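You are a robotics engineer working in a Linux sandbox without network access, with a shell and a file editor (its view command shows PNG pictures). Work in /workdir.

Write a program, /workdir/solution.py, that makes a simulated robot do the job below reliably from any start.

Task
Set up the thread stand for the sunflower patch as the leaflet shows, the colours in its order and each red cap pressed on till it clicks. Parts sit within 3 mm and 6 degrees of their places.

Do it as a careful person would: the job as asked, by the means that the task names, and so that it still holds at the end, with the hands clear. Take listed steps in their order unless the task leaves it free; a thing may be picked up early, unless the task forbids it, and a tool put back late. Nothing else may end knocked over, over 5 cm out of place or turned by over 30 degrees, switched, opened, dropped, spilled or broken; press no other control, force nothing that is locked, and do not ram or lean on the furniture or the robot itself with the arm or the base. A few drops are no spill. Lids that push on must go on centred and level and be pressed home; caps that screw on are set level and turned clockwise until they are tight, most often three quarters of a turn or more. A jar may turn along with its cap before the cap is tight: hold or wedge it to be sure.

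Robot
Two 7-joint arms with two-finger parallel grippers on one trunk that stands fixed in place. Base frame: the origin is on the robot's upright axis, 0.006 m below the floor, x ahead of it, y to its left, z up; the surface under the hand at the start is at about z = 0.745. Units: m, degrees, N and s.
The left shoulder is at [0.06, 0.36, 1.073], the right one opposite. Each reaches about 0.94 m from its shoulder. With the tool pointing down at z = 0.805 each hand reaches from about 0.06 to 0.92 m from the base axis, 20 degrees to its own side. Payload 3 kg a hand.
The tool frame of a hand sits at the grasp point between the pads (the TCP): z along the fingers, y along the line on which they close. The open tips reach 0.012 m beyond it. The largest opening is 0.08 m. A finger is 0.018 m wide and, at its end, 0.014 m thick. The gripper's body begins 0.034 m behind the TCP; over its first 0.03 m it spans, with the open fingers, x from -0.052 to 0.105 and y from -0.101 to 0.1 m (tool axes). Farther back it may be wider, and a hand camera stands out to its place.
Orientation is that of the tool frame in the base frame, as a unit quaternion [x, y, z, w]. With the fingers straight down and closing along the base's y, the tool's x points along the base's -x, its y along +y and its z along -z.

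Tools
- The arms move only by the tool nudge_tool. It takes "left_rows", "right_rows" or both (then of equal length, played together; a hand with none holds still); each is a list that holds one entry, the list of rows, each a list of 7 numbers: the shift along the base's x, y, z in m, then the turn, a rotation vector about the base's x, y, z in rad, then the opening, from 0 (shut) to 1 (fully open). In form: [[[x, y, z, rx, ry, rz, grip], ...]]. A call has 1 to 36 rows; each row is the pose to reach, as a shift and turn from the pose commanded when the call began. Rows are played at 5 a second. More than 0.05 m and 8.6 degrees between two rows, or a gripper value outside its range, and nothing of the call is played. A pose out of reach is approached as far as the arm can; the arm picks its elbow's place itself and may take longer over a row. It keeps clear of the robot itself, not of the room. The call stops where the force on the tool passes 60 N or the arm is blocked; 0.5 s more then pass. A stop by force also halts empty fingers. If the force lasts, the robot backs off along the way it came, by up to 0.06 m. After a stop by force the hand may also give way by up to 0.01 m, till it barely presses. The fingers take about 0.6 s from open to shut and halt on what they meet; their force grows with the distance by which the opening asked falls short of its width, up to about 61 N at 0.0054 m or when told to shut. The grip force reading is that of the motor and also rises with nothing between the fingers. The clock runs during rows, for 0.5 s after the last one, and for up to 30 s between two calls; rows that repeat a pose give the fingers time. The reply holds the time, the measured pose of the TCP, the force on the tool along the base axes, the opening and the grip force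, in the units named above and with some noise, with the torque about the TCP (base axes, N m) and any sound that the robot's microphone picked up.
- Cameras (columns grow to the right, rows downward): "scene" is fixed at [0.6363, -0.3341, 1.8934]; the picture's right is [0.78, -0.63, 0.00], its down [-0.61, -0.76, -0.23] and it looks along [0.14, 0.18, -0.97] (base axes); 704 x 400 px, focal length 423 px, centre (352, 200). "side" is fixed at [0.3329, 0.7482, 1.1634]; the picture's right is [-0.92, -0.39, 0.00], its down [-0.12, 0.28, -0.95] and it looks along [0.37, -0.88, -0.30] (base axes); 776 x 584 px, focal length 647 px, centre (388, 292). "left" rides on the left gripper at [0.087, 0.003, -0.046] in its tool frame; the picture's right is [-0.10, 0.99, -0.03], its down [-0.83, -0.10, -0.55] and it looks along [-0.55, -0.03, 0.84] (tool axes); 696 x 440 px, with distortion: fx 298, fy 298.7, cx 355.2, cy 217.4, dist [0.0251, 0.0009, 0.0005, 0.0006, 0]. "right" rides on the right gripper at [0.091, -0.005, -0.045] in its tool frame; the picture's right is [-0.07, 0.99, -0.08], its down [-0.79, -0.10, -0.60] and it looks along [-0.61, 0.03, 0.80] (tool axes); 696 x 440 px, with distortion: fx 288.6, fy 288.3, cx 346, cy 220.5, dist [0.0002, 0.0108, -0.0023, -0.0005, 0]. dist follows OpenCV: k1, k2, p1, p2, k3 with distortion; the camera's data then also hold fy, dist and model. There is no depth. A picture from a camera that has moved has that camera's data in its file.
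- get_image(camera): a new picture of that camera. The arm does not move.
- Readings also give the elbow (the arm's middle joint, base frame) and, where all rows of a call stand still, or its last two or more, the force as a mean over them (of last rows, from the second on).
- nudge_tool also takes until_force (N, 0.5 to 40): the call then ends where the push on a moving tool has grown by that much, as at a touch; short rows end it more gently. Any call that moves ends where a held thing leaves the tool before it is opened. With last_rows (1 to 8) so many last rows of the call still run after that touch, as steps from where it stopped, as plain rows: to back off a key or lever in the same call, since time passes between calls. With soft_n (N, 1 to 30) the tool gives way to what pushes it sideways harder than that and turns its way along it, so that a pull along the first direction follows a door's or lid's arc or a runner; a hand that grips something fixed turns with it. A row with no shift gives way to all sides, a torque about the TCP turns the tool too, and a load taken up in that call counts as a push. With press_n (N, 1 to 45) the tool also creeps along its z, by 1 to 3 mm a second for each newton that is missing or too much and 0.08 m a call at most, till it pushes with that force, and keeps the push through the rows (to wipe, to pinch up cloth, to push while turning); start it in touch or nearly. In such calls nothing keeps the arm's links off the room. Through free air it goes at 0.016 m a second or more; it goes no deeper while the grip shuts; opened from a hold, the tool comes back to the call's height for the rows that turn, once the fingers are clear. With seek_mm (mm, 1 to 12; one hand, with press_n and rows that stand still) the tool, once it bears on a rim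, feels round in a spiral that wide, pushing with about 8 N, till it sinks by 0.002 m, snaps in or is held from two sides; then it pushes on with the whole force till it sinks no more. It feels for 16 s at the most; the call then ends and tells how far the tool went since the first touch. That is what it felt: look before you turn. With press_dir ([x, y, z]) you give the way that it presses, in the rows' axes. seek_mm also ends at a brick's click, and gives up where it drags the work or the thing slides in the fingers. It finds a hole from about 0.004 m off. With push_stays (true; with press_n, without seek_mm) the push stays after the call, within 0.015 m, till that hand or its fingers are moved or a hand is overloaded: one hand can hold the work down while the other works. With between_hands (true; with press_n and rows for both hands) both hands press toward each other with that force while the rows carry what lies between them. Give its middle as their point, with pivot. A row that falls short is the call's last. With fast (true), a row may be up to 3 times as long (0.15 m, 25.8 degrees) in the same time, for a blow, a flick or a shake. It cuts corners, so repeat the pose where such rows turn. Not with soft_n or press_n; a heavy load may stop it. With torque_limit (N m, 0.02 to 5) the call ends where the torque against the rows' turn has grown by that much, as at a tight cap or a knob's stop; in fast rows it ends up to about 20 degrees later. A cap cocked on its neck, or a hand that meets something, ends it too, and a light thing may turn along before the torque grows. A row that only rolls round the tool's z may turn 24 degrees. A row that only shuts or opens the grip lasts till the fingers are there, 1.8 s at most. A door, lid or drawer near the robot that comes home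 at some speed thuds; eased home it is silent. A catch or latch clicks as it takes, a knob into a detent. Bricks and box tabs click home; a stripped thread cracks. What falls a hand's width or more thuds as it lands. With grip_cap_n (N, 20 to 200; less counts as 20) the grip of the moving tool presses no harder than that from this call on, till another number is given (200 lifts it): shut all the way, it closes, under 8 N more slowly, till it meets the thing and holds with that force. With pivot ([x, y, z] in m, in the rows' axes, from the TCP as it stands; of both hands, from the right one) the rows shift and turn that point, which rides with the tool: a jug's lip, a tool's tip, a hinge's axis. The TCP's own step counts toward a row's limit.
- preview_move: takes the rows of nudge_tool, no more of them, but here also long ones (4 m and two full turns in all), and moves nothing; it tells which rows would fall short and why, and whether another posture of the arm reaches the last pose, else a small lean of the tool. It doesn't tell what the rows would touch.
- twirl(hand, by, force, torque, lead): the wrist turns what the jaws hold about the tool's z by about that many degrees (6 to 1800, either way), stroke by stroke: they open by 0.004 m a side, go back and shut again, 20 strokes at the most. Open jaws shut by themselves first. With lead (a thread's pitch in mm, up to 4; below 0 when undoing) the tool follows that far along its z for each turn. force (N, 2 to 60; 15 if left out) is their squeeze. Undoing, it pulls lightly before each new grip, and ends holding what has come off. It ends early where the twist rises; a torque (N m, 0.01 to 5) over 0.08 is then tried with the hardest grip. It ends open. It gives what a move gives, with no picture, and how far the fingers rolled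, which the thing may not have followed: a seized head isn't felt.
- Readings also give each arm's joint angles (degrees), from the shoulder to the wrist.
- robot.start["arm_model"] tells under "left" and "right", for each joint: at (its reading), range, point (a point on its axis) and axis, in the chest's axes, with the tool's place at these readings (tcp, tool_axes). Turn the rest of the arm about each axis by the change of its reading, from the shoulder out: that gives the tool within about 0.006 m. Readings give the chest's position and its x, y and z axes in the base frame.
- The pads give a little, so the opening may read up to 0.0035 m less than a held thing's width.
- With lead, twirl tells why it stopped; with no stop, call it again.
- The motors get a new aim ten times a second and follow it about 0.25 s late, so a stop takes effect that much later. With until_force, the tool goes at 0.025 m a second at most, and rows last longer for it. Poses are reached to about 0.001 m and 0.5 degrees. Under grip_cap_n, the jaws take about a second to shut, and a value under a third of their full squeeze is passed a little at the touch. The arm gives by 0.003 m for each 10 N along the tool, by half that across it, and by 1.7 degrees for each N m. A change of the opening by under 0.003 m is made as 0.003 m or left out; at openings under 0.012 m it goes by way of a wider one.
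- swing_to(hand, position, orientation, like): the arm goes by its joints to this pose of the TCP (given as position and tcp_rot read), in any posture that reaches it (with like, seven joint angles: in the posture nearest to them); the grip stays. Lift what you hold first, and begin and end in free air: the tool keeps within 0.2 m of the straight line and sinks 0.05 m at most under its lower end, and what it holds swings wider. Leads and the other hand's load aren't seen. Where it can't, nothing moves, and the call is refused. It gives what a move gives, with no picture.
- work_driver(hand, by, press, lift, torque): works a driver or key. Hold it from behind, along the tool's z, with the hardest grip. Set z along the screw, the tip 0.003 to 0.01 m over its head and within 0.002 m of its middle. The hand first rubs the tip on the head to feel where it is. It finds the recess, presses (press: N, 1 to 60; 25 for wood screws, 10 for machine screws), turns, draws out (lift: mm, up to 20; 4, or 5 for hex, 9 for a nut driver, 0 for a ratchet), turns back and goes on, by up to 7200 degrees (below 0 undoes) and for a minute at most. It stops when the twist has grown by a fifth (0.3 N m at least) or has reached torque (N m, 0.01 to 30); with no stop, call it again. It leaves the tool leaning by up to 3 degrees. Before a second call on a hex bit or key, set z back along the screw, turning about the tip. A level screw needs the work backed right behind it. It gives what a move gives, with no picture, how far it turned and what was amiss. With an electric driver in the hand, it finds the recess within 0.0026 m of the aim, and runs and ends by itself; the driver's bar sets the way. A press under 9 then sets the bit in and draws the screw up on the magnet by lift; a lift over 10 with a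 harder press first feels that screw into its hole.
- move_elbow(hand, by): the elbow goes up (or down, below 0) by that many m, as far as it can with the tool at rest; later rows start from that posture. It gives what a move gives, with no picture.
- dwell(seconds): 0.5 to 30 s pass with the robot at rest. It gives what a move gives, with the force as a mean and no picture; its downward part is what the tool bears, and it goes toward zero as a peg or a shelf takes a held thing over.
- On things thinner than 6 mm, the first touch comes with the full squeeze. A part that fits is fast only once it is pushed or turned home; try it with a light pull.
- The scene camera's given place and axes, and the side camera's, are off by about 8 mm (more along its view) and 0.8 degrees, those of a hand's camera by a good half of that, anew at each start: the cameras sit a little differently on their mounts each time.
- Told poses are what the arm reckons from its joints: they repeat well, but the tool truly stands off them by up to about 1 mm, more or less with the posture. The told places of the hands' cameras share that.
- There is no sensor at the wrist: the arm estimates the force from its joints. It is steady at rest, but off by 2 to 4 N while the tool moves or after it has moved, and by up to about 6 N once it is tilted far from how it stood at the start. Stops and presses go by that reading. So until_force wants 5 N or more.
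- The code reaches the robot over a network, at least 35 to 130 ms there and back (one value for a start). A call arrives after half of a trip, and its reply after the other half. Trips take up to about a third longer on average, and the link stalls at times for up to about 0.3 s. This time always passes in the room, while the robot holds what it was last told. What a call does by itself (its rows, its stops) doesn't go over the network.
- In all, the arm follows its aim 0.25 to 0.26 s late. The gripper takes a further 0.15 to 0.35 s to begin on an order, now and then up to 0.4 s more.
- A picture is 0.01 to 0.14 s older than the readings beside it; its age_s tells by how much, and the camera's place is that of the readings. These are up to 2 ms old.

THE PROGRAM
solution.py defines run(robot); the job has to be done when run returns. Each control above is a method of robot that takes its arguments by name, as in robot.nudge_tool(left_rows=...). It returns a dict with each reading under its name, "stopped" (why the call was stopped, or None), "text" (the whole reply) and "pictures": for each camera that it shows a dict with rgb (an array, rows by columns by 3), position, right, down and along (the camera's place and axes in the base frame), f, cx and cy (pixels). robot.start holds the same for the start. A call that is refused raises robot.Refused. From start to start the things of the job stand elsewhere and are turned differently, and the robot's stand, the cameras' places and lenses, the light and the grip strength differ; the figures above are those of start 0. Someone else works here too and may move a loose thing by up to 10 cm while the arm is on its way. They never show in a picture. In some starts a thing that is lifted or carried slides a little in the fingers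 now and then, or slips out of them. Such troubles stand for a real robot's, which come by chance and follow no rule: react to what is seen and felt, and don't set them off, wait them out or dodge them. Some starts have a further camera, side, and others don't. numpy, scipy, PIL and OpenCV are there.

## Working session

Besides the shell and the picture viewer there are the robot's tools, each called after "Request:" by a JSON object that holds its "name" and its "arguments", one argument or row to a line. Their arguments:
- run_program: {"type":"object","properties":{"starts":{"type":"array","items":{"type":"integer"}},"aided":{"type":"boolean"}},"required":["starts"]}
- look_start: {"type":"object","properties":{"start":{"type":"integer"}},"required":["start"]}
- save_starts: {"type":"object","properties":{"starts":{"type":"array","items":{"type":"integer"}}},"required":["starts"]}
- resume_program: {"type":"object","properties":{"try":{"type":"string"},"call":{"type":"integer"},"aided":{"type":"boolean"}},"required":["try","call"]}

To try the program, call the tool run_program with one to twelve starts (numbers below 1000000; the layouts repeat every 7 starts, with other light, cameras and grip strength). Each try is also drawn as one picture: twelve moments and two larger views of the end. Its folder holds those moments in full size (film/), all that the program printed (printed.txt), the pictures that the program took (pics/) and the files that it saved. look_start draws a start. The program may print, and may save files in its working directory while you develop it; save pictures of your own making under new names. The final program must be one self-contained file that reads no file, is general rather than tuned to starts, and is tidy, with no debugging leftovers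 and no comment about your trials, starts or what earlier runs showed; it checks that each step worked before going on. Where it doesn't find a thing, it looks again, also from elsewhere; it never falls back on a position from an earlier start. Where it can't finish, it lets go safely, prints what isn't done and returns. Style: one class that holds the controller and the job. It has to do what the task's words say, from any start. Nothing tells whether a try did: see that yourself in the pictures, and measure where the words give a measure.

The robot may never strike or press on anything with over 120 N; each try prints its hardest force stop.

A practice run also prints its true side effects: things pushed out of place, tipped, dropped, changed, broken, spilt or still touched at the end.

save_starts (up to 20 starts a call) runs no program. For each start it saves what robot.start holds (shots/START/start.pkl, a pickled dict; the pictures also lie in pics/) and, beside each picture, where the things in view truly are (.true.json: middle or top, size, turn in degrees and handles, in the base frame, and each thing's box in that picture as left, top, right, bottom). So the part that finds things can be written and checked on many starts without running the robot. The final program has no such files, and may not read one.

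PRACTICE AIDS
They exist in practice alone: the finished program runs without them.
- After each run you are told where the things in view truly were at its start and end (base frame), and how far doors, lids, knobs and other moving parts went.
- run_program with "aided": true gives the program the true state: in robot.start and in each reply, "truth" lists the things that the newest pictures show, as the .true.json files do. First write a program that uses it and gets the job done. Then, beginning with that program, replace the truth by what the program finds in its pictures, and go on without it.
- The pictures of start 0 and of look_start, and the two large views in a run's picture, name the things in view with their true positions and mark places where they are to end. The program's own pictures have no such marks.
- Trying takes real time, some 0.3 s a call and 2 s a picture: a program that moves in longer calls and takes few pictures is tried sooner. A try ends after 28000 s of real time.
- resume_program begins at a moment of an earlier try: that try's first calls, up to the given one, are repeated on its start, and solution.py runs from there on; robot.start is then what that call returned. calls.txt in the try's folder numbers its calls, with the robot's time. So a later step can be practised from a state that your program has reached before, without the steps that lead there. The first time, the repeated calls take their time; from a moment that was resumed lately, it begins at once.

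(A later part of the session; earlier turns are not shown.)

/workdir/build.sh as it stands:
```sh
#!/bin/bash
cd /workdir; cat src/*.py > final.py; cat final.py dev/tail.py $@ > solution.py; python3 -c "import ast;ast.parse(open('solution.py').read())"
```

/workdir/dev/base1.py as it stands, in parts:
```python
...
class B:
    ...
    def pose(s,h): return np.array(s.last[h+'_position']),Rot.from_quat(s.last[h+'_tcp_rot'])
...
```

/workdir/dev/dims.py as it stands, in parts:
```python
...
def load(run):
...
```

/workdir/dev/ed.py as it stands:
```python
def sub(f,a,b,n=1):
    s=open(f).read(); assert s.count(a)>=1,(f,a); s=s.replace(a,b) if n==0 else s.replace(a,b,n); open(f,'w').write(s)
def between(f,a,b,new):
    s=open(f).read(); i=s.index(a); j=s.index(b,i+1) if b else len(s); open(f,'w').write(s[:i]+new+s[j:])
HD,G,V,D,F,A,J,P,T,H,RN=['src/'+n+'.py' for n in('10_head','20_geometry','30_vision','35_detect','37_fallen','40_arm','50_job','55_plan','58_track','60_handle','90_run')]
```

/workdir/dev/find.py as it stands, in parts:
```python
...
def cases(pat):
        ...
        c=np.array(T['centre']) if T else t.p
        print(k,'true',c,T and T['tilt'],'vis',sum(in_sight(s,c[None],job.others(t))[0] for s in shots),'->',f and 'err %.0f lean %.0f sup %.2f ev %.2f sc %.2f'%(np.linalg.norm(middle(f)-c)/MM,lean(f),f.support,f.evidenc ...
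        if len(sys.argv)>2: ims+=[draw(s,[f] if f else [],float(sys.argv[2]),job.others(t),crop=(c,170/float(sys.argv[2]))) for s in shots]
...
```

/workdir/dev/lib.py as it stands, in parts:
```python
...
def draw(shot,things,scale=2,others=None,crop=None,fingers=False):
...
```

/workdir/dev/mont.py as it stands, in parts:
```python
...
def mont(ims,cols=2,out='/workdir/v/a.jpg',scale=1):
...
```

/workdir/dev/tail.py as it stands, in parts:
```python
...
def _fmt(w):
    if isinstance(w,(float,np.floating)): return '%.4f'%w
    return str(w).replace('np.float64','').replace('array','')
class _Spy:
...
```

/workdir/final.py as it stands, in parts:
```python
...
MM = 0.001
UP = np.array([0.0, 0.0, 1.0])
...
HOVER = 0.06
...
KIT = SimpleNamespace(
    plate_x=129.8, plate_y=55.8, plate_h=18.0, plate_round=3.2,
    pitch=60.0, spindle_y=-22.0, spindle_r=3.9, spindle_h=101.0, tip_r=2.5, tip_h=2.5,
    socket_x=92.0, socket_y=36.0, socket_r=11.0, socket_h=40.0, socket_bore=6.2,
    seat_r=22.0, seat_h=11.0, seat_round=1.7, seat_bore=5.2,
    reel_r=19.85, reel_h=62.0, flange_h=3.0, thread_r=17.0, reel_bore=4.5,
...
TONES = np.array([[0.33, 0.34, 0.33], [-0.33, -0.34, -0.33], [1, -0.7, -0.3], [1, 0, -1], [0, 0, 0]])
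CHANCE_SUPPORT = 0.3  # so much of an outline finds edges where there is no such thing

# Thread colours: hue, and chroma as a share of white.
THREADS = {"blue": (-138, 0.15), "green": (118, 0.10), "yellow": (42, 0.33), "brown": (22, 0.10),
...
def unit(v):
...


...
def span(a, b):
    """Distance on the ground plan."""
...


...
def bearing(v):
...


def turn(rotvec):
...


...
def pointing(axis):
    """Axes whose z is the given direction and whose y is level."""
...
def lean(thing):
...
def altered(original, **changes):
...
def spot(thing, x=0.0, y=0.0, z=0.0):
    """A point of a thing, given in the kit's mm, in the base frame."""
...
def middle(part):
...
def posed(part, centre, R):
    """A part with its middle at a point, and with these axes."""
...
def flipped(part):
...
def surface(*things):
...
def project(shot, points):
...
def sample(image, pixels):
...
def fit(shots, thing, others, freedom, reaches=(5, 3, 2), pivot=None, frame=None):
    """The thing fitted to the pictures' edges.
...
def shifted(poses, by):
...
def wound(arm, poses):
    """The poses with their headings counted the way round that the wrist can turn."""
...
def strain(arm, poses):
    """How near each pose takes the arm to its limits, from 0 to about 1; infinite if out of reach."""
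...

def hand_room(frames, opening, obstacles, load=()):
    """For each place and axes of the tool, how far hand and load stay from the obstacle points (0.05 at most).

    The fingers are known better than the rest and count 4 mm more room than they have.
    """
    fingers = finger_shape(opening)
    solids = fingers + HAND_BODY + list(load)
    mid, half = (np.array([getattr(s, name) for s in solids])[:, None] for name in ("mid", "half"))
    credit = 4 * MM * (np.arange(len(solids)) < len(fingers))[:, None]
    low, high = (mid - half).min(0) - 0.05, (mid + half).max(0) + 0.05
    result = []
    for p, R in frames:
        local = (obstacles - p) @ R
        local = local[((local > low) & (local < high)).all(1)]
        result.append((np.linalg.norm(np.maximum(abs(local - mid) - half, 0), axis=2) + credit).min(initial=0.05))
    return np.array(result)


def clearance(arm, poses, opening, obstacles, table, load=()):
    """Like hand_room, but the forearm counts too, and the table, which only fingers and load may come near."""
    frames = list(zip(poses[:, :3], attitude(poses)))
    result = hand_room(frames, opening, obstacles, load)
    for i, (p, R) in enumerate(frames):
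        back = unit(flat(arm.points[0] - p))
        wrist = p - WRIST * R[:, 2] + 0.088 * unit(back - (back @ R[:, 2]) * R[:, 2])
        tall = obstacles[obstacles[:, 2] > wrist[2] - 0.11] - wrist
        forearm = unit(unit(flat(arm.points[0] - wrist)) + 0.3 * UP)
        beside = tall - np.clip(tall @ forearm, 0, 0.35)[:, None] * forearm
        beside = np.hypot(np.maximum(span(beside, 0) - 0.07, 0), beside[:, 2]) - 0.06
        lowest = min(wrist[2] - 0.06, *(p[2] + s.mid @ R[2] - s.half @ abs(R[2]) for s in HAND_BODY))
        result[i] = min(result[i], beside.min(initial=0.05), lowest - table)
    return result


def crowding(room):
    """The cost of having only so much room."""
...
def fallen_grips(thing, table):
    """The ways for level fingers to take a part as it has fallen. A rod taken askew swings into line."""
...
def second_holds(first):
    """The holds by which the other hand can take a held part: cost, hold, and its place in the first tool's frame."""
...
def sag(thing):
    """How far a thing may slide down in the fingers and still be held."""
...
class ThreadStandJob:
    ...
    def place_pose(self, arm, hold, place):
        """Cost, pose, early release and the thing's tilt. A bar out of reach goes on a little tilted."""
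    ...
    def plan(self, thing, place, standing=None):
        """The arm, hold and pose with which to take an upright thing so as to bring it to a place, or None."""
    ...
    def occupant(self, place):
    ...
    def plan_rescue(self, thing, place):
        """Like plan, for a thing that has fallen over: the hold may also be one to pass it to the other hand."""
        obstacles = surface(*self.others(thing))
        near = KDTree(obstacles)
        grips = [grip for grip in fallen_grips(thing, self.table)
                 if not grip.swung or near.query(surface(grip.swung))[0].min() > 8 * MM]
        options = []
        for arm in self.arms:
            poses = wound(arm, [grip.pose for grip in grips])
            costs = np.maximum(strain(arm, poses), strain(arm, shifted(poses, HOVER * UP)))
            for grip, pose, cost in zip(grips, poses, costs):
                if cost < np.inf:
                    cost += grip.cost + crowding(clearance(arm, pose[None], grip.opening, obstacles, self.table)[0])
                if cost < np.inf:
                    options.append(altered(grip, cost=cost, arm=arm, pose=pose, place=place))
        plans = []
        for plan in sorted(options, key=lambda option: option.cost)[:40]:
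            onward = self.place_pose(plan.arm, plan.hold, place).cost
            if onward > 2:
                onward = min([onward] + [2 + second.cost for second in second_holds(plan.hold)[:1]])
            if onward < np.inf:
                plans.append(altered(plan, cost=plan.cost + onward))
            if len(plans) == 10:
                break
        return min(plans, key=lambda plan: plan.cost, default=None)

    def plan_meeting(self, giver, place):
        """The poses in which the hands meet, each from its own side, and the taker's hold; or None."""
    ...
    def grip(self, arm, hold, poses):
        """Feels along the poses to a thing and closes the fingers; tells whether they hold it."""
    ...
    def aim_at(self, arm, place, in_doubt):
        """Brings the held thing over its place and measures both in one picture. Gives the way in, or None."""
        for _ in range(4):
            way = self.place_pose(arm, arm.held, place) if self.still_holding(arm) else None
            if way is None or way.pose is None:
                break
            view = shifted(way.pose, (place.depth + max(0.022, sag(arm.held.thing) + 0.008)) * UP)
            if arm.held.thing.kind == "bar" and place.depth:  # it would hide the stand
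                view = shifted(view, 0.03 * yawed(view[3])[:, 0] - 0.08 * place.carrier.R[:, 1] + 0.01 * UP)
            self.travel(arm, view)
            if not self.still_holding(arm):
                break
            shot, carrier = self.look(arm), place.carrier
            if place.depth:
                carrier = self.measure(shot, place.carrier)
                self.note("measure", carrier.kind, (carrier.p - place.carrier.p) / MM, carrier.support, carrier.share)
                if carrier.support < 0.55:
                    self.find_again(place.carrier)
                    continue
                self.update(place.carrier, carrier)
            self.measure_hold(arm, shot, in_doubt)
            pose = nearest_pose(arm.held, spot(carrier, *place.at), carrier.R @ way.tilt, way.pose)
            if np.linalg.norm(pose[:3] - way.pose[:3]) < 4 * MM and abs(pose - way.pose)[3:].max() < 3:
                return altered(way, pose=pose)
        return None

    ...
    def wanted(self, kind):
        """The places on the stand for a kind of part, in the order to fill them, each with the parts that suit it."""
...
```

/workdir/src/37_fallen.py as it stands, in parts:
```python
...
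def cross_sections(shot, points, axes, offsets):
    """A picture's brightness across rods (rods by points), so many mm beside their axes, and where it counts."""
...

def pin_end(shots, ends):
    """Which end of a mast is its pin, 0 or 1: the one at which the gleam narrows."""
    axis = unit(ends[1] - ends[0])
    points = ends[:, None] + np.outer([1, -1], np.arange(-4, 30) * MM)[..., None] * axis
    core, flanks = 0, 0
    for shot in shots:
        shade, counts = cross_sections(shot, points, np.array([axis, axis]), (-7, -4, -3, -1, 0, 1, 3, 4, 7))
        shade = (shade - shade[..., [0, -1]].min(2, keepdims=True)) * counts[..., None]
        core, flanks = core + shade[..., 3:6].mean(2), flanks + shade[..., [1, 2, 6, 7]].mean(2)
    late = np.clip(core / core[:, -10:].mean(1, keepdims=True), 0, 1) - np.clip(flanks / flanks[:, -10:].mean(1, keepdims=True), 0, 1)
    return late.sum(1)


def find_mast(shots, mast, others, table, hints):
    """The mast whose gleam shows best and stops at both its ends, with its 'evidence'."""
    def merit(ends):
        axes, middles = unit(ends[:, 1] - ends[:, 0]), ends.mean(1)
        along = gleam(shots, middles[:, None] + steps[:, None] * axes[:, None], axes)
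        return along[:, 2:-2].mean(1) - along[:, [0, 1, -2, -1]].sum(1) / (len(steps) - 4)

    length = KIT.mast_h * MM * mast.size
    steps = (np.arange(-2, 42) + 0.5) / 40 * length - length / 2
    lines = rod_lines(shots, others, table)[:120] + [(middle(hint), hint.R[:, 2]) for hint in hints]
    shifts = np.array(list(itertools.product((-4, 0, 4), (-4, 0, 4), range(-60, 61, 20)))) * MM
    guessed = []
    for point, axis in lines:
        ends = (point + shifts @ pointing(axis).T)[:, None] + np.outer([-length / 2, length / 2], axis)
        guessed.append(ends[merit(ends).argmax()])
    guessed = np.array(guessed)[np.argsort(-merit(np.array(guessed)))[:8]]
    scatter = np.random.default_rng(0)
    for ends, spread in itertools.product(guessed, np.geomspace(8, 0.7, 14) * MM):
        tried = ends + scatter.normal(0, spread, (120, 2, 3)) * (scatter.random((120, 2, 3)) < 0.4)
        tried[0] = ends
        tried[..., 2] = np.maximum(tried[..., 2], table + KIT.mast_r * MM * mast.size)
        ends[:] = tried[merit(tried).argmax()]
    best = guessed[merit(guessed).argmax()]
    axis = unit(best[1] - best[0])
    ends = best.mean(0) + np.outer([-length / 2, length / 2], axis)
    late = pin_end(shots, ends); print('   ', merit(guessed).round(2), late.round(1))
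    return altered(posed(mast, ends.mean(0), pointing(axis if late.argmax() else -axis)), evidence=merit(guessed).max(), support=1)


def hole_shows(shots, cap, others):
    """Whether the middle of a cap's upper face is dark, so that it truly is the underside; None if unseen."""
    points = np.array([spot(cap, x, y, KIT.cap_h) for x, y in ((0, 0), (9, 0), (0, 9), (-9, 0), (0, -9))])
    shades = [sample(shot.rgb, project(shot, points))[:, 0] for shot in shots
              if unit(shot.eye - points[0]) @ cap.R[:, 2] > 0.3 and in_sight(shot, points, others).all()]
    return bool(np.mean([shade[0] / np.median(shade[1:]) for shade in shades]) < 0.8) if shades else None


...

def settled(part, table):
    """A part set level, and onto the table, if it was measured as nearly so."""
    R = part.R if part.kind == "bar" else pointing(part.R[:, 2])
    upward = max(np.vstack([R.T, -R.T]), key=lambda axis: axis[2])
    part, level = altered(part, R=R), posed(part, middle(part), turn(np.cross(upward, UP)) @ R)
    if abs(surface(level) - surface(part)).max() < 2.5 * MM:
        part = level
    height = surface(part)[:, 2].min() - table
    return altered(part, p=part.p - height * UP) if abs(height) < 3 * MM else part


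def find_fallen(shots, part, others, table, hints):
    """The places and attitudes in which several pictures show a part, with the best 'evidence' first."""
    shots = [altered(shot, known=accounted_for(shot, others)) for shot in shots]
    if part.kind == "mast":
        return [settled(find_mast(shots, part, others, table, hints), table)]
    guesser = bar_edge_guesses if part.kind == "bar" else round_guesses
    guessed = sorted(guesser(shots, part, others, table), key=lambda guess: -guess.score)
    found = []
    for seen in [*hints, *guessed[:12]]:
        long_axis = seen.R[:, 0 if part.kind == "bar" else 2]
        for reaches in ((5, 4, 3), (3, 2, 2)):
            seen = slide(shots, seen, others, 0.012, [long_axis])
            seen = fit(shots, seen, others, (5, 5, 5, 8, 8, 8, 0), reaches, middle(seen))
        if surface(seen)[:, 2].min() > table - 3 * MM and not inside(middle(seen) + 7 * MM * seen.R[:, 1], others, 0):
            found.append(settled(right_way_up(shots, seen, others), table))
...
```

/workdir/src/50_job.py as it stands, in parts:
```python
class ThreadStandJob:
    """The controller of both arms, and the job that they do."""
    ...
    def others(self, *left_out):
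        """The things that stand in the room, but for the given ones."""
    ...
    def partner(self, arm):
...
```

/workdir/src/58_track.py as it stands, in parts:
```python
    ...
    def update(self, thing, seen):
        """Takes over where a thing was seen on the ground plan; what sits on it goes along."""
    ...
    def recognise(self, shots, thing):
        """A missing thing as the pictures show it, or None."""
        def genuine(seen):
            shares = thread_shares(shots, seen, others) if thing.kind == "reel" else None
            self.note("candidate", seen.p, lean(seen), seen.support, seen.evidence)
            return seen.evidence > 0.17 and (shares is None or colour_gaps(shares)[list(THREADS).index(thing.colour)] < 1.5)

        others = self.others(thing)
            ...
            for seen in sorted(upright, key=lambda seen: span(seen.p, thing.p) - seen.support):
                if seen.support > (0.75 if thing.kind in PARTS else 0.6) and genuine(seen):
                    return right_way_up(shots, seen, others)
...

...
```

```bash
cd /workdir && cat > /tmp/s.py <<'E'
import sys; sys.path.insert(0,'dev')
from find import *
ims=[];F=[]
for k,job,shots,t,T in cases('mast'):
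    f=job.recognise(shots,t); F.append(f)
    print(k,T)
    a=np.arange(-15,171,.5)*MM*f.size; P=f.p+a[:,None]*f.R[:,2]
    row=[]
    for s in shots:
        ac=unit(np.cross(f.R[:,2],s.eye-P)); px=project(s,P[None]+ac[None]*np.arange(-15,15,.5)[:,None,None]*MM)
        row.append(np.clip(sample(s.rgb,px),0,255)[:,:,::-1].astype(np.uint8))
    ims.append(np.hstack(row))
pickle.dump(F,open('/tmp/F.pkl','wb'))
cv2.imwrite('v/strips.jpg',cv2.resize(np.vstack(ims),None,fx=1.25,fy=1.25))
E
OMP_NUM_THREADS=1 python3 /tmp/s.py
```

```text
    [0.58 0.58 0.55 0.23 0.47 0.29 0.2  0.25] [-4.6 -2.3]
013_start0:143:mast {'name': 'guide mast', 'centre': [1.055, -0.131, 0.751], 'size': [0.011, 0.011, 0.149], 'yaw': -14.0, 'tilt': 90, 'foot_top_z': [0.743, 0.759]}
    [0.58 0.58 0.58 0.58 0.58 0.58 0.57 0.58] [-12.3   3.7]
013_start1:142:mast {'name': 'guide mast', 'centre': [0.786, 0.071, 0.754], 'size': [0.012, 0.012, 0.151], 'yaw': 1.0, 'tilt': 90, 'foot_top_z': [0.746, 0.762]}
    [0.7  0.7  0.7  0.62 0.4  0.36 0.41 0.26] [-1.5  4. ]
013_start2:157:mast {'name': 'guide mast', 'centre': [0.895, -0.141, 0.743], 'size': [0.012, 0.012, 0.154], 'yaw': -7.0, 'tilt': 90, 'foot_top_z': [0.737, 0.75]}
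    [0.67 0.67 0.67 0.67 0.67 0.66 0.3  0.3 ] [1.3 3.1]
013_start4:141:mast {'name': 'guide mast', 'centre': [0.875, 0.012, 0.754], 'size': [0.012, 0.012, 0.151], 'yaw': 147.0, 'tilt': 90, 'foot_top_z': [0.746, 0.762]}
    [0.63 0.63 0.63 0.38 0.46 0.34 0.63 0.17] [-0.7  5.5]
013_start5:133:mast {'name': 'guide mast', 'centre': [0.842, -0.182, 0.737], 'size': [0.011, 0.011, 0.147], 'yaw': 0.0, 'tilt': 90, 'foot_top_z': [0.73, 0.744]}
```

View /workdir/v/strips.jpg

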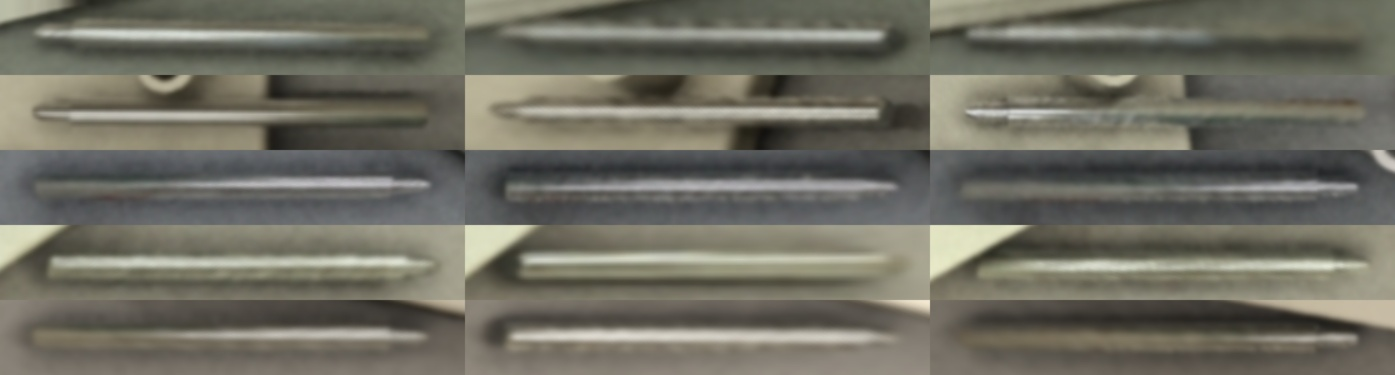

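```bash
cd /workdir && cat > /tmp/s2.py <<'E'
import sys; sys.path.insert(0,'dev')
from find import *
F=pickle.load(open('/tmp/F.pkl','rb'))
def narrowing(shots, mast):
    """How much better the top of a mast matches its shaft in the pictures if it is taken to be as thin as the pin."""
    points = np.array([[spot(mast, z=KIT.mast_h - below - i) for i in range(7)] for below in (6, 21)])
    axes, offsets = np.tile(mast.R[:, 2], (2, 1)), np.linspace(-7, 7, 15)
    total = []
    for shot in shots:
        misfits = []
        for centre, scale in itertools.product(np.arange(-2,2.1,.5), (1, 0.68)):
            top, shaft = (cross_sections(shot, points, axes, centre + offsets * s)[0][i].mean(0) for i, s in enumerate((scale, 1)))
            misfits.append(1-np.corrcoef(top,shaft)[0,1])
        same, thin = np.reshape(misfits, (-1, 2)).min(0)
        total.append((same - thin)/(same+thin+.05))
    return np.array(total)
for (k,job,shots,t,T),f,wrong in zip(cases('mast'),F,(1,1,0,0,0)):
    f=flipped(f) if wrong else f
    shots=[altered(s,known=0*s.rgb[...,0]) for s in shots]
    for d in (-3,0,3):
        g=altered(f,p=f.p+d*MM*f.R[:,2])
        a,b=narrowing(shots,g),narrowing(shots,flipped(g)); print(k,d,a.round(2),b.round(2),(a.sum()-b.sum()).round(2))
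E
OMP_NUM_THREADS=1 python3 /tmp/s2.py
```

```text
013_start0:143:mast -3 [ 0.41 -0.37  0.1 ] [-0.22 -0.1  -0.38] 0.85
013_start0:143:mast 0 [ 0.55 -0.06  0.16] [-0.24 -0.31 -0.36] 1.56
013_start0:143:mast 3 [0.59 0.14 0.16] [-0.28 -0.34 -0.35] 1.86
013_start1:142:mast -3 [-0.28 -0.22  0.41] [-0.33 -0.15 -0.02] 0.41
013_start1:142:mast 0 [0.61 0.36 0.41] [-0.35 -0.55 -0.07] 2.35
013_start1:142:mast 3 [0.79 0.59 0.46] [-0.29 -0.58 -0.2 ] 2.9
013_start2:157:mast -3 [ 0.19 -0.1   0.2 ] [-0.66 -0.27 -0.21] 1.43
013_start2:157:mast 0 [0.47 0.1  0.23] [-0.65 -0.22 -0.34] 2.03
013_start2:157:mast 3 [0.45 0.25 0.36] [-0.57 -0.09 -0.46] 2.18
013_start4:141:mast -3 [-0.54 -0.21 -0.39] [-0.21  0.15  0.48] -1.55
013_start4:141:mast 0 [-0.15 -0.24  0.05] [-0.44 -0.27  0.19] 0.19
013_start4:141:mast 3 [ 0.58 -0.25  0.49] [-0.54 -0.6  -0.  ] 1.96
013_start5:133:mast -3 [ 0.26 -0.1   0.2 ] [-0.21  0.4  -0.13] 0.29
013_start5:133:mast 0 [0.46 0.19 0.13] [-0.26  0.   -0.17] 1.21
013_start5:133:mast 3 [0.57 0.52 0.11] [-0.47 -0.38 -0.15] 2.19
```

```bash
cd /workdir && for w in "3, 20" "1, 20"; do sed "s/in (6, 21)/in ($w)/" /tmp/s2.py > /tmp/s3.py; OMP_NUM_THREADS=1 python3 /tmp/s3.py | awk '{printf "%s ", $NF} END {print ""}'; done
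```

```text
0.94 1.5 1.87 1.22 1.98 2.11 1.58 2.22 2.6 -0.97 0.39 1.55 0.73 1.06 2.04 
0.54 1.33 2.14 1.29 0.99 1.2 0.81 2.31 2.51 0.09 0.18 0.98 0.75 1.19 1.48 
```

```bash
cd /workdir && cat > /tmp/e.py <<'E'
import sys; sys.path.insert(0,'dev')
from ed import *
between(F,'def pin_end(','def find_mast(','''def narrowing(shots, mast):
    """How much better a mast's top matches its shaft in the pictures if it is taken to be as thin as the pin."""
    points = np.array([[spot(mast, z=KIT.mast_h - below - i) for i in range(7)] for below in (2, 20)])
    axes, offsets = np.tile(mast.R[:, 2], (2, 1)), np.arange(-7, 8)
    total = 0
    for shot in shots:
        misfits = []
        for centre, scale in itertools.product(np.arange(-2, 2.1, 0.5), (1, KIT.pin_r / KIT.mast_r)):
            top = cross_sections(shot, points, axes, centre + offsets * scale)[0][0]
            shaft = cross_sections(shot, points, axes, centre + offsets)[0][1]
            misfits.append(1 - unit(top.mean(0) - top.mean()) @ unit(shaft.mean(0) - shaft.mean()))
        same, thin = np.reshape(misfits, (-1, 2)).min(0)
        total += (same - thin) / (same + thin + 0.05)
    return total


''')
between(F,'    axis = unit(best[1] - best[0])\n','def hole_shows(','''    mast = altered(posed(mast, best.mean(0), pointing(unit(best[1] - best[0]))), evidence=merit(guessed).max() - CHANCE_GLEAM)
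    return max(mast, flipped(mast), key=lambda way_round: narrowing(shots, way_round))


''')
sub(HD,'CHANCE_SUPPORT = 0.3  # so much of an outline finds edges where there is no such thing\n','CHANCE_SUPPORT = 0.3  # so much of an outline finds edges where there is no such thing\nCHANCE_GLEAM = 0.17  # and so much of a rod seems to gleam\n')
sub(T,'''        def genuine(seen):''','''        def genuine(seen, least=0.25):''')
sub(T,'seen.p, lean(seen), seen.support, seen.evidence)','seen.p, lean(seen), seen.evidence)')
sub(T,'seen.evidence > 0.17 and','seen.evidence > least and')
sub(T,'else 0.6) and genuine(seen):','else 0.6) and genuine(seen, 0.15):')
sub(H,'(place.depth + max(0.022, sag(arm.held.thing) + 0.008))','(place.depth + sag(arm.held.thing) + 0.02)')
E
python3 /tmp/e.py; sed -i 's/f.support,f.evidence/getattr(f,"support",0),f.evidence/' dev/find.py; OMP_NUM_THREADS=1 python3 dev/find.py . ; cat dev/world.py dev/rescue.py dev/replan.py
```

```text
013_start0:33:seat true [ 0.748 -0.144  0.768] 0 vis 2 -> err 1 lean 0 sup 0.96 ev 0.56 sc 0.52 8s
013_start0:70:reel true [0.747 0.189 0.775] 0 vis 3 -> err 1 lean 0 sup 0.87 ev 0.57 sc 0.72 0s
013_start0:103:cap true [ 0.82  -0.17   0.752] 0 vis 3 -> err 1 lean 0 sup 0.84 ev 0.51 sc 0.62 0s
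013_start0:143:mast true [ 1.055 -0.131  0.751] 90 vis 3 -> err 2 lean 90 sup 0.00 ev 0.41 sc 0.00 2s
013_start0:183:bar true [ 0.655 -0.011  0.752] 0 vis 3 -> err 2 lean 0 sup 0.97 ev 0.63 sc 0.49 0s
013_start1:32:seat true [0.67  0.156 0.736] 0 vis 3 -> err 1 lean 0 sup 0.96 ev 0.66 sc 0.51 0s
013_start1:64:reel true [0.81  0.381 0.749] 90 vis 3 -> err 1 lean 90 sup 0.93 ev 0.63 sc 0.61 11s
013_start1:100:cap true [0.739 0.171 0.755] 180 vis 3 -> err 1 lean 180 sup 0.82 ev 0.51 sc 0.59 1s
013_start1:142:mast true [0.786 0.071 0.754] 90 vis 3 -> err 2 lean 90 sup 0.00 ev 0.41 sc 0.00 2s
013_start1:198:bar true [0.685 0.211 0.737] 0 vis 3 -> err 1 lean 0 sup 0.98 ev 0.68 sc 0.50 0s
013_start2:32:seat true [ 0.589 -0.242  0.743] 180 vis 1 -> err 2 lean 0 sup 0.95 ev 0.19 sc 0.57 0s
013_start2:70:reel true [0.86  0.064 0.757] 90 vis 3 -> err 1 lean 90 sup 0.84 ev 0.49 sc 0.58 13s
013_start2:111:cap true [ 0.928 -0.205  0.744] 180 vis 3 -> err 1 lean 180 sup 0.96 ev 0.66 sc 0.62 0s
013_start2:157:mast true [ 0.895 -0.141  0.743] 90 vis 3 -> err 2 lean 90 sup 0.00 ev 0.53 sc 0.00 2s
013_start2:189:bar true [ 0.659 -0.073  0.744] 180 vis 3 -> err 1 lean 0 sup 0.96 ev 0.60 sc 0.54 0s
013_start4:33:seat true [ 0.691 -0.089  0.754] 0 vis 3 -> err 1 lean 0 sup 0.83 ev 0.53 sc 0.48 0s
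013_start4:67:reel true [0.722 0.171 0.767] 90 vis 3 -> err 1 lean 90 sup 0.73 ev 0.39 sc 0.48 10s
013_start4:100:cap true [ 0.742 -0.1    0.772] 0 vis 3 -> err 0 lean 0 sup 0.83 ev 0.51 sc 0.59 1s
013_start4:141:mast true [0.875 0.012 0.754] 90 vis 3 -> err 4 lean 90 sup 0.00 ev 0.50 sc 0.00 2s
013_start4:173:bar true [ 0.596 -0.17   0.757] 90 vis 3 -> err 1 lean 90 sup 0.85 ev 0.54 sc 0.45 6s
013_start5:33:seat true [ 0.774 -0.023  0.853] 180 vis 3 -> err 208 lean 0 sup 0.93 ev 0.63 sc 0.58 0s
013_start5:64:reel true [0.735 0.061 0.761] 0 vis 3 -> err 1 lean 0 sup 0.90 ev 0.60 sc 0.68 0s
013_start5:96:cap true [ 0.738 -0.206  0.754] 0 vis 2 -> err 2 lean 33 sup 0.83 ev 0.43 sc 0.54 1s
013_start5:133:mast true [ 0.842 -0.182  0.737] 90 vis 3 -> err 1 lean 90 sup 0.00 ev 0.46 sc 0.00 2s
013_start5:180:bar true [ 0.688 -0.127  0.738] 0 vis 3 -> err 0 lean 0 sup 0.97 ev 0.67 sc 0.46 0s
import sys; sys.path.insert(0,'/workdir/dev')
from lib import *
import os
def world(n):
    d=pickle.load(open(f'/workdir/shots/{n}/start.pkl','rb'))
    job=ThreadStandJob(SimpleNamespace(start=d)); T=truth(n)
    st=[t for t in T if 'base' in t['name']][0]; job.table=z=st['foot_top_z'][0]; job.size=s=st['size'][0]/.26
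    for t in T:
        k={'base':'stand'}.get(t['name'].split()[-1],t['name'].split()[-1])
        job.things.append(altered(make(k,[*t['centre'][:2],t['foot_top_z'][0]],yawed(t['yaw']),s),colour=t['name'].split()[0]))
    job.stand=job.all_of('stand')[0]
    a,b=[m.p for m in job.all_of('mast')]
    job.things.append(make('block',[*((a+b)/2)[:2],z],yawed(bearing(b-a)),s))
    for m,pl in zip(job.all_of('mast'),places_on(job.things[-1],'mast')): m.place=pl
    sh=[make_shot(d['pictures'][c]) for c in('scene','side','left') if c in d['pictures']]
    for one in (sh[-1],sh[0]):
      for r in detect([one,altered(one)],'reel',z,s):
        if all(span(r.p,t.p)>0.035 for t in job.all_of('reel')): job.things.append(r)
    L=find_leaflet(sh,z,[]); job.things.append(L); job.order=L.order
    job.work_area = cv2.convexHull(np.float32([t.p[:2] for t in job.things if t.kind!='leaflet']))
    return job
def simulate(job,verbose=False,kinds=('seat','reel','cap','mast','bar')):
    out=[]
    for kind in kinds:
        for _ in range(8):
            t0=time.time(); pl=job.next_plan(kind); t0=time.time()-t0
            if not pl: break
            t=pl.hold.thing; w=job.place_pose(pl.arm,pl.hold,pl.place); job.working=pl.arm
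            stop=pl.place.carrier is not job.stand
            if verbose or pl.cost>1.8 or stop or t0>8: out.append('%s%d %s c%.1f/%.1f p%.0f%s%s t%.0f'%(kind,pl.place.at[0],pl.arm.hand[0],pl.cost,w.cost,pl.pose[4],' hi'*(kind=='reel' and int(pl.pose[2]-t.p[2]>.05)),' STOP'*stop,t0))
            t.p=spot(pl.place.carrier,*pl.place.at); t.R=pl.place.carrier.R; t.place=pl.place if pl.place.depth else None
        if sum(t.mounted for t in job.all_of(kind))<len(places_on(job.stand,kind)): out.append('FAIL %s (%d there)'%(kind,len(job.all_of(kind))))
    return out
if __name__=='__main__':
  for n in map(int,sys.argv[1:]):
    job=world(n); print('start',n,len(job.all_of('reel')),'; '.join(simulate(job)),flush=True)
import sys; sys.path.insert(0,'/workdir/dev')
from world import *
rng=np.random.default_rng(int(sys.argv[1]))
for kind,tilt in [a.split(':') for a in sys.argv[2:]]:
  for i in range(4):
    n=rng.integers(7); job=world(n); ks=list(PARTS)
    for k in ks[:ks.index(kind)]:
        for t,pl in zip([t for t in job.all_of(k) if k!='reel' or t.colour],places_on(job.stand,k)): t.p,t.place,t.mounted=spot(job.stand,*pl.at),pl,True
    t=job.all_of(kind)[0]; t.place=None; near=KDTree(surface(*job.others(t))); p0=t.p
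    while True:
        R=yawed(rng.uniform(0,360))@turn([np.radians(float(tilt)),0,0]); c=p0+(job.stand.p-p0)*rng.uniform(0,.6)+[*rng.normal(0,.04,2),0]
        f=posed(t,c,R); f.p+=(job.table-surface(f)[:,2].min())*UP; f=settled(f,job.table)
        if near.query(surface(f))[0].min()>.008: break
    t.p,t.R=f.p,f.R; place=places_on(job.stand,kind)[0]; t0=time.time()
    pl=job.plan_rescue(t,place); t1=time.time()
    if not pl: print(kind,n,'NO PICK',middle(t),bearing(t.R[:,2])); continue
    pl.arm.held=pl.hold; d=job.place_pose(pl.arm,pl.hold,place).cost; m=job.plan_meeting(pl.arm,place)
    print(kind,n,pl.arm.hand,'c%.1f'%pl.cost,pl.pose[3:5].round(),'w%.0f off%.0f direct %.1f'%(pl.hold.width/MM,span(pl.pose[:3],middle(t))/MM,d),'t%.0f+%.0f'%(t1-t0,time.time()-t1),m and ('c%.1f z%.2f'%(m.cost,m.giving[2]-job.table),m.giving[3:].round(),m.taking[3:].round(),round(job.place_pose(job.partner(pl.arm),m.hold,place).cost,1)),flush=True)
import sys; sys.path.insert(0,'dev')
from lib import *
def job_of(r,start):
    d=pickle.load(open(f'/workdir/shots/{start}/start.pkl','rb'))
    job=ThreadStandJob(SimpleNamespace(start=d)); vars(job).update(r.state); return job
if __name__=='__main__':
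    R=recs('006_start2'); job=job_of(R[-1],2)
    for t in job.things: print(t.kind,t.p,getattr(t,'colour',''),t.place and t.place.at)
    for i,col in((2,'blue'),(3,'yellow')):
        t=[t for t in job.all_of('reel') if t.colour==col][0]; place=places_on(job.stand,'reel')[i]
        for arm in job.arms:
            for h,c in holds(t):
                poses=hand_poses(arm,h,t.p,t.R); s=strain(arm,poses); ok=np.isfinite(s)
                obs=surface(*job.others(t))
                cl=clearance(arm,poses[ok],thickness(t)+.01,obs)
                print(col,arm.hand,round(poses[0,4]),job.pick_pose(arm,h,t.p,t.R)[0],job.place_pose(arm,h,place).cost,[(int(p[3]),round(c*1000)) for p,c in zip(poses[ok],cl)])
```

```bash
cd /workdir && cat > /tmp/e.py <<'E'
import sys; sys.path.insert(0,'dev')
from ed import *
between(F,'def settled(','def find_fallen(','''def levelled(part):
    """A part turned about its middle to the nearest attitude in which it can lie on a level top."""
    R = part.R if part.kind == "bar" else pointing(part.R[:, 2])
    upward = max(np.vstack([R.T, -R.T]), key=lambda axis: axis[2])
    return posed(part, middle(part), turn(unit(np.cross(upward, UP)) * np.arccos(min(upward[2], 1))) @ R)


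def settled(part, table):
    """A part set level, and onto the table, if it was measured as nearly so."""
    part = part if part.kind == "bar" else altered(part, R=pointing(part.R[:, 2]))
    if abs(surface(levelled(part)) - surface(part)).max() < 2.5 * MM:
        part = levelled(part)
    height = surface(part)[:, 2].min() - table
    return altered(part, p=part.p - height * UP) if abs(height) < 3 * MM else part


''')
sub(F,'''        if surface(seen)[:, 2].min() > table - 3 * MM''','''        level = fit(shots, levelled(seen), others, (5, 5, 5, 0, 0, 8, 0), (3, 2, 2), middle(seen))
        seen = level if level.evidence > seen.evidence - 0.06 else seen
        if surface(seen)[:, 2].min() > table - 3 * MM''')
E
python3 /tmp/e.py; cat > dev/cases2.py <<'E'
# stores jobs with the fallen thing where it was found
import sys; sys.path.insert(0,'dev')
from find import *
out={}
for k,job,shots,t,T in cases('.'):
    f=job.recognise(shots,t)
    if lean(f)>8 or f.p[2]>job.table+.005:
        print(k,lean(f),middle(f),T['centre'],flush=True); t.p,t.R=f.p,f.R; out[k]=(vars(job),t,shots[0])
pickle.dump(out,open('dev/cases2.pkl','wb'))
E
OMP_NUM_THREADS=1 python3 dev/cases2.py
cat > /tmp/s.py <<'E'
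import sys; sys.path.insert(0,'dev')
from lib import *
C=pickle.load(open('dev/cases2.pkl','rb'))
mont([draw(s,[t],1,crop=(middle(t),140)) for k,(st,t,s) in C.items()],5)
E
python3 /tmp/s.py; ls -la v/a.jpg
```

```text
013_start0:33:seat 8.537736462515939e-07 [ 0.7474 -0.1429  0.7673] [0.748, -0.144, 0.768]
013_start0:143:mast 89.99999999999989 [ 1.0537 -0.13    0.7504] [1.055, -0.131, 0.751]
013_start1:64:reel 89.99999999999903 [0.8107 0.3814 0.7497] [0.81, 0.381, 0.749]
013_start1:100:cap 179.99999879258172 [0.7384 0.1717 0.7559] [0.739, 0.171, 0.755]
013_start1:142:mast 89.9999999999998 [0.7864 0.0705 0.7525] [0.786, 0.071, 0.754]
013_start2:70:reel 89.99999999999949 [0.8603 0.0642 0.7557] [0.86, 0.064, 0.757]
013_start2:111:cap 180.0 [ 0.9285 -0.2051  0.7429] [0.928, -0.205, 0.744]
013_start2:157:mast 89.99999999999974 [ 0.8962 -0.1409  0.7416] [0.895, -0.141, 0.743]
013_start4:67:reel 89.99999999999895 [0.7211 0.1701 0.7677] [0.722, 0.171, 0.767]
013_start4:100:cap 0.0 [ 0.7416 -0.0995  0.7716] [0.742, -0.1, 0.772]
013_start4:141:mast 90.00000000000004 [0.8718 0.01   0.7539] [0.875, 0.012, 0.754]
013_start4:173:bar 90.00000001700832 [ 0.5957 -0.169   0.7573] [0.596, -0.17, 0.757]
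013_start5:96:cap 33.37942526344285 [ 0.7382 -0.2047  0.756 ] [0.738, -0.206, 0.754]
013_start5:133:mast 89.99999999999973 [ 0.8422 -0.1809  0.7369] [0.842, -0.182, 0.737]
-rw-r--r-- 1 agent agent 149547 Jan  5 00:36 v/a.jpg
```

View /workdir/v/a.jpg

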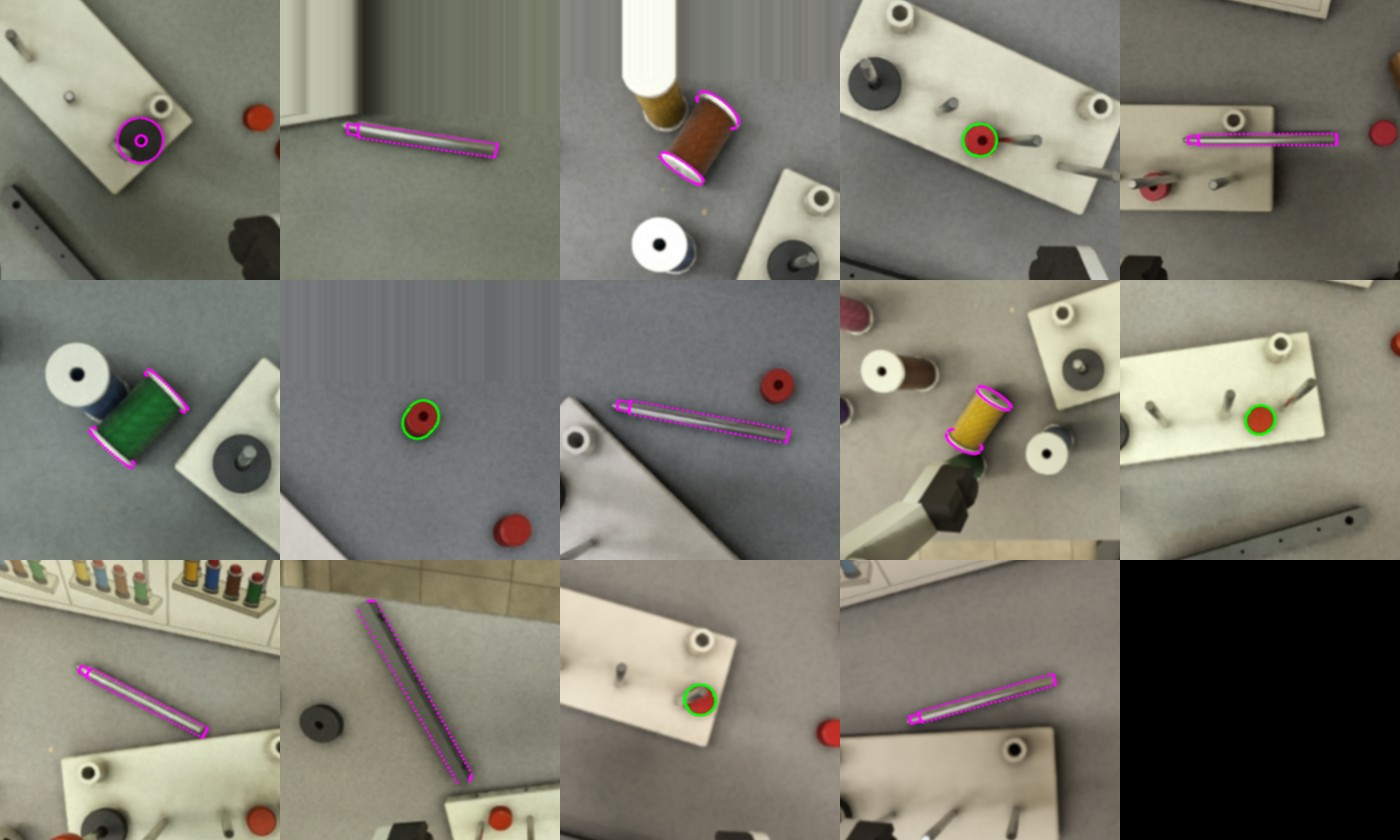

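```bash
cd /workdir && cat > dev/resc2.py <<'E'
import sys,re; sys.path.insert(0,'dev')
from lib import *
def jobs(pat):
    for k,(st,t,s) in pickle.load(open('dev/cases2.pkl','rb')).items():
        if re.search(pat,k):
            job=ThreadStandJob.__new__(ThreadStandJob); vars(job).update(st); job.note=lambda *w:None
            yield k,job,t,[p for p,_ in job.wanted(t.kind) if not job.occupant(p)][0]
if __name__=='__main__':
  for k,job,t,place in jobs(sys.argv[1]):
    t0=time.time(); pl=(lean(t)<8 and job.plan(t,place)) or job.plan_rescue(t,place); t1=time.time()
    if not pl: print(k,'NO PICK',middle(t),'%.0f'%(t1-t0)); continue
    pl.arm.held=pl.hold; d=job.place_pose(pl.arm,pl.hold,place).cost; m=job.plan_meeting(pl.arm,place)
    print(k,pl.arm.hand,'c%.1f'%pl.cost,pl.pose[3:5].round(),'w%.0f off%.0f direct %.1f'%(pl.hold.width/MM,span(pl.pose[:3],middle(t))/MM,d),'t%.0f+%.0f'%(t1-t0,time.time()-t1),m and ('c%.1f z%.2f'%(m.cost,m.giving[2]-job.table),m.giving[3:].round(),m.taking[3:].round(),round(job.place_pose(job.partner(pl.arm),m.hold,place).cost,1)),flush=True)
E
OMP_NUM_THREADS=1 python3 dev/resc2.py . | sed 's/array//g;s/np.float64//g'
```

```text
013_start0:33:seat right c3.1 [-218.   28.] w42 off0 direct 1.2 t1+2 ('c2.5 z0.20', ([-75., -60.,  30.]), ([103., -64.,  30.]), (1.0))
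013_start0:143:mast NO PICK [ 1.0537 -0.13    0.7504] 0
013_start1:64:reel NO PICK [0.8107 0.3814 0.7497] 0
013_start1:100:cap NO PICK [0.7384 0.1717 0.7559] 0
013_start1:142:mast right c2.7 [-269.   30.] w11 off53 direct inf t2+1 ('c1.1 z0.20', ([-270.,   75.,   30.]), ([ 27., -11., -38.]), (0.0))
013_start2:70:reel NO PICK [0.8603 0.0642 0.7557] 0
013_start2:111:cap NO PICK [ 0.9285 -0.2051  0.7429] 0
013_start2:157:mast right c5.4 [-297.   42.] w11 off30 direct inf t0+1 ('c1.1 z0.20', ([-270.,   45.,    0.]), ([ 90., -45.,  -0.]), (0.3))
013_start4:67:reel NO PICK [0.7211 0.1701 0.7677] 0
013_start4:100:cap NO PICK [ 0.7416 -0.0995  0.7716] 1
013_start4:141:mast NO PICK [0.8718 0.01   0.7539] 0
013_start4:173:bar right c3.0 [-162.   15.] w13 off0 direct inf t8+2 ('c3.9 z0.20', ([-195.,   45.,  -45.]), ([ 24.,   3., -38.]), (1.8))
013_start5:96:cap NO PICK [ 0.7382 -0.2047  0.756 ] 1
013_start5:133:mast right c2.8 [-270.   15.] w11 off52 direct inf t2+1 ('c0.9 z0.20', ([-240.,   45.,  -30.]), ([169., -21.,  49.]), (0.0))
```

```bash
cd /workdir && cat > /tmp/s.py <<'E'
import sys; sys.path.insert(0,'dev')
from resc2 import *
for k,job,t,place in jobs('reel|cap|4:141|0:143'):
    obs=surface(*job.others(t)); G=list(fallen_grips(t,job.table)); print(k,len(G),'axis',bearing(t.R[:,2]).round(),'local',((middle(t)-job.stand.p)@job.stand.R/MM).round())
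    for arm in job.arms:
        poses=wound(arm,[g.pose for g in G]); c=np.maximum(strain(arm,poses),strain(arm,shifted(poses,HOVER*UP))); c0=strain(arm,poses)
        L=[(clearance(arm,p[None],g.opening,obs,job.table)[0]/MM,clearance(arm,p[None],g.opening-6*MM,obs,job.table)[0]/MM,p[3],p[4],g.hold.width/MM,span(p[:3],middle(t))/MM) for g,p,cc in zip(G,poses,c) if cc<np.inf]
        print('  ',arm.hand,len(L),np.isfinite(c0).sum(),[tuple(int(round(x)) for x in l) for l in sorted(L,key=lambda l:-l[1])[:5]])
E
OMP_NUM_THREADS=1 python3 /tmp/s.py
```

```text
013_start0:143:mast 300 axis 77.0 local [-79. 250.   5.]
   left 0 0 []
   right 0 0 []
013_start1:64:reel 144 axis 172.0 local [-198.   44.   19.]
   left 100 100 [(2, 2, -8, 15, 38, 0), (1, 1, -8, 0, 38, 28), (1, 1, -8, 0, 38, 13), (1, 1, 262, 0, 60, 0), (1, 1, -8, 0, 38, 0)]
   right 0 0 []
013_start1:100:cap 216 axis 62.0 local [ 11. -29.  25.]
   left 183 183 [(4, 4, 2, 42, 27, 0), (4, 4, 2, 42, 27, 0), (4, 4, 2, 50, 27, 0), (4, 4, 2, 50, 27, 0), (0, 0, 62, -10, 27, 0)]
   right 24 24 [(4, 4, 2, 42, 27, 0), (4, 4, 2, 42, 27, 0), (4, 4, 2, 50, 27, 0), (4, 4, 2, 50, 27, 0), (0, 0, 62, 30, 27, 0)]
013_start2:70:reel 144 axis -45.0 local [-169.  -43.   20.]
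   left 25 25 [(4, 4, -45, 30, 39, 29), (4, 4, -45, 42, 39, 29), (4, 4, -45, 42, 39, 29), (4, 4, -45, 50, 39, 29), (4, 4, -45, 15, 39, 29)]
   right 0 0 []
013_start2:111:cap 216 axis 164.0 local [-10. 185.   7.]
   left 0 0 []
   right 10 10 [(-10, -10, 24, 42, 27, 0), (-11, -11, 24, 42, 27, 0), (-15, -15, 24, 50, 27, 0), (-15, -15, 24, 50, 27, 0), (-38, -38, 4, 42, 27, 0)]
013_start4:67:reel 144 axis 130.0 local [-207.  -39.   19.]
   left 122 122 [(3, 3, 220, 15, 60, 0), (1, 1, -50, 0, 38, 28), (1, 1, 130, 0, 38, 28), (1, 1, 130, 0, 38, 13), (1, 1, -50, 0, 38, 13)]
   right 6 6 [(0, 0, 40, 30, 60, 0), (0, 0, 40, 30, 60, 0), (0, 0, 40, 42, 60, 0), (0, 0, 40, 42, 60, 0), (0, 0, 40, 50, 60, 0)]
013_start4:100:cap 216 axis -20.0 local [ 63. -30.  23.]
   left 56 56 [(4, 4, 0, 42, 26, 0), (4, 4, 0, 42, 26, 0), (4, 4, 0, 50, 26, 0), (4, 4, 0, 50, 26, 0), (4, 4, 20, 50, 26, 0)]
   right 176 176 [(4, 4, 0, 42, 26, 0), (4, 4, 0, 42, 26, 0), (4, 4, 0, 50, 26, 0), (4, 4, 0, 50, 26, 0), (3, 3, 20, 42, 26, 0)]
013_start4:141:mast 300 axis 58.0 local [-40. 105.   5.]
   left 0 0 []
   right 14 14 [(-4, -4, 38, 30, 11, 53), (-5, -5, 38, 30, 11, 29), (-5, -5, 18, 30, 11, 53), (-6, -6, 18, 30, 11, 29), (-15, -15, -282, 42, 11, 53)]
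013_start5:96:cap 24 axis 56.0 local [102. -14.  24.]
   left 0 0 []
   right 18 18 [(4, 4, 56, 30, 26, 0), (6, 4, 56, 30, 26, 0), (4, 4, 56, 42, 26, 0), (6, 4, 56, 42, 26, 0), (0, 0, 56, -10, 26, 0)]
```

```bash
cd /workdir && cat > /tmp/e.py <<'E'
import sys; sys.path.insert(0,'dev')
from ed import *
sub(A,'def hand_room(frames, opening, obstacles, load=()):','def hand_room(frames, opening, obstacles, load=(), tight=False):')
sub(A,'''    The fingers are known better than the rest and count 4 mm more room than they have.''','''    The fingers are known best and count 4 mm more room than they have; in a tight spot, so does the rest.''')
sub(A,'''credit = 4 * MM * (np.arange(len(solids)) < len(fingers))[:, None]''','''credit = 4 * MM * (tight | (np.arange(len(solids)) < len(fingers)))[:, None]''')
sub(A,'def clearance(arm, poses, opening, obstacles, table, load=()):','def clearance(arm, poses, opening, obstacles, table, load=(), tight=False):')
sub(A,'result = hand_room(frames, opening, obstacles, load)','result = hand_room(frames, opening, obstacles, load, tight)')
sub(P,'''                    cost += grip.cost + crowding(clearance(arm, pose[None], grip.opening, obstacles, self.table)[0])''','''                    room = clearance(arm, pose[None], grip.opening, obstacles, self.table, tight=True)[0]
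                    cost += grip.cost + 2 * crowding(room)''')
sub(P,'''                onward = min([onward] + [2 + second.cost for second in second_holds(plan.hold)[:1]])
            if onward < np.inf:
                plans.append(altered(plan, cost=plan.cost + onward))
            if len(plans) == 10:
                break''','''                onward = min([onward, 10] + [2 + second.cost for second in second_holds(plan.hold)[:1]])
            plans.append(altered(plan, cost=plan.cost + onward))
            if sum(plan.cost < 10 for plan in plans) == 10:
                break''')
sub(P,'''the hold may also be one to pass it to the other hand."""''','''the hold may also be one to pass it on or to lay it elsewhere."""''')
E
python3 /tmp/e.py; OMP_NUM_THREADS=1 python3 dev/resc2.py 'reel|cap' | sed 's/array//g;s/np.float64//g'; ./build.sh; rm -rf runs/008_* runs/009_* runs/011_*; df -h /workdir | tail -1
```

```text
013_start1:64:reel left c6.3 [-8.  0.] w38 off28 direct inf t7+3 ('c4.7 z0.20', ([240.,  45.,  45.]), ([-203.,   14.,  -52.]), inf)
013_start1:100:cap NO PICK [0.7384 0.1717 0.7559] 0
013_start2:70:reel NO PICK [0.8603 0.0642 0.7557] 0
013_start2:111:cap NO PICK [ 0.9285 -0.2051  0.7429] 0
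013_start4:67:reel left c6.3 [130.   0.] w38 off13 direct inf t12+4 ('c2.2 z0.20', ([105., -60.,   0.]), ([-268.,   57.,    7.]), (0.2))
013_start4:100:cap NO PICK [ 0.7416 -0.0995  0.7716] 1
013_start5:96:cap right c13.9 [56. 30.] w26 off0 direct inf t1+1 None
/dev/vda        252G  2.0G   80G   3% /
```

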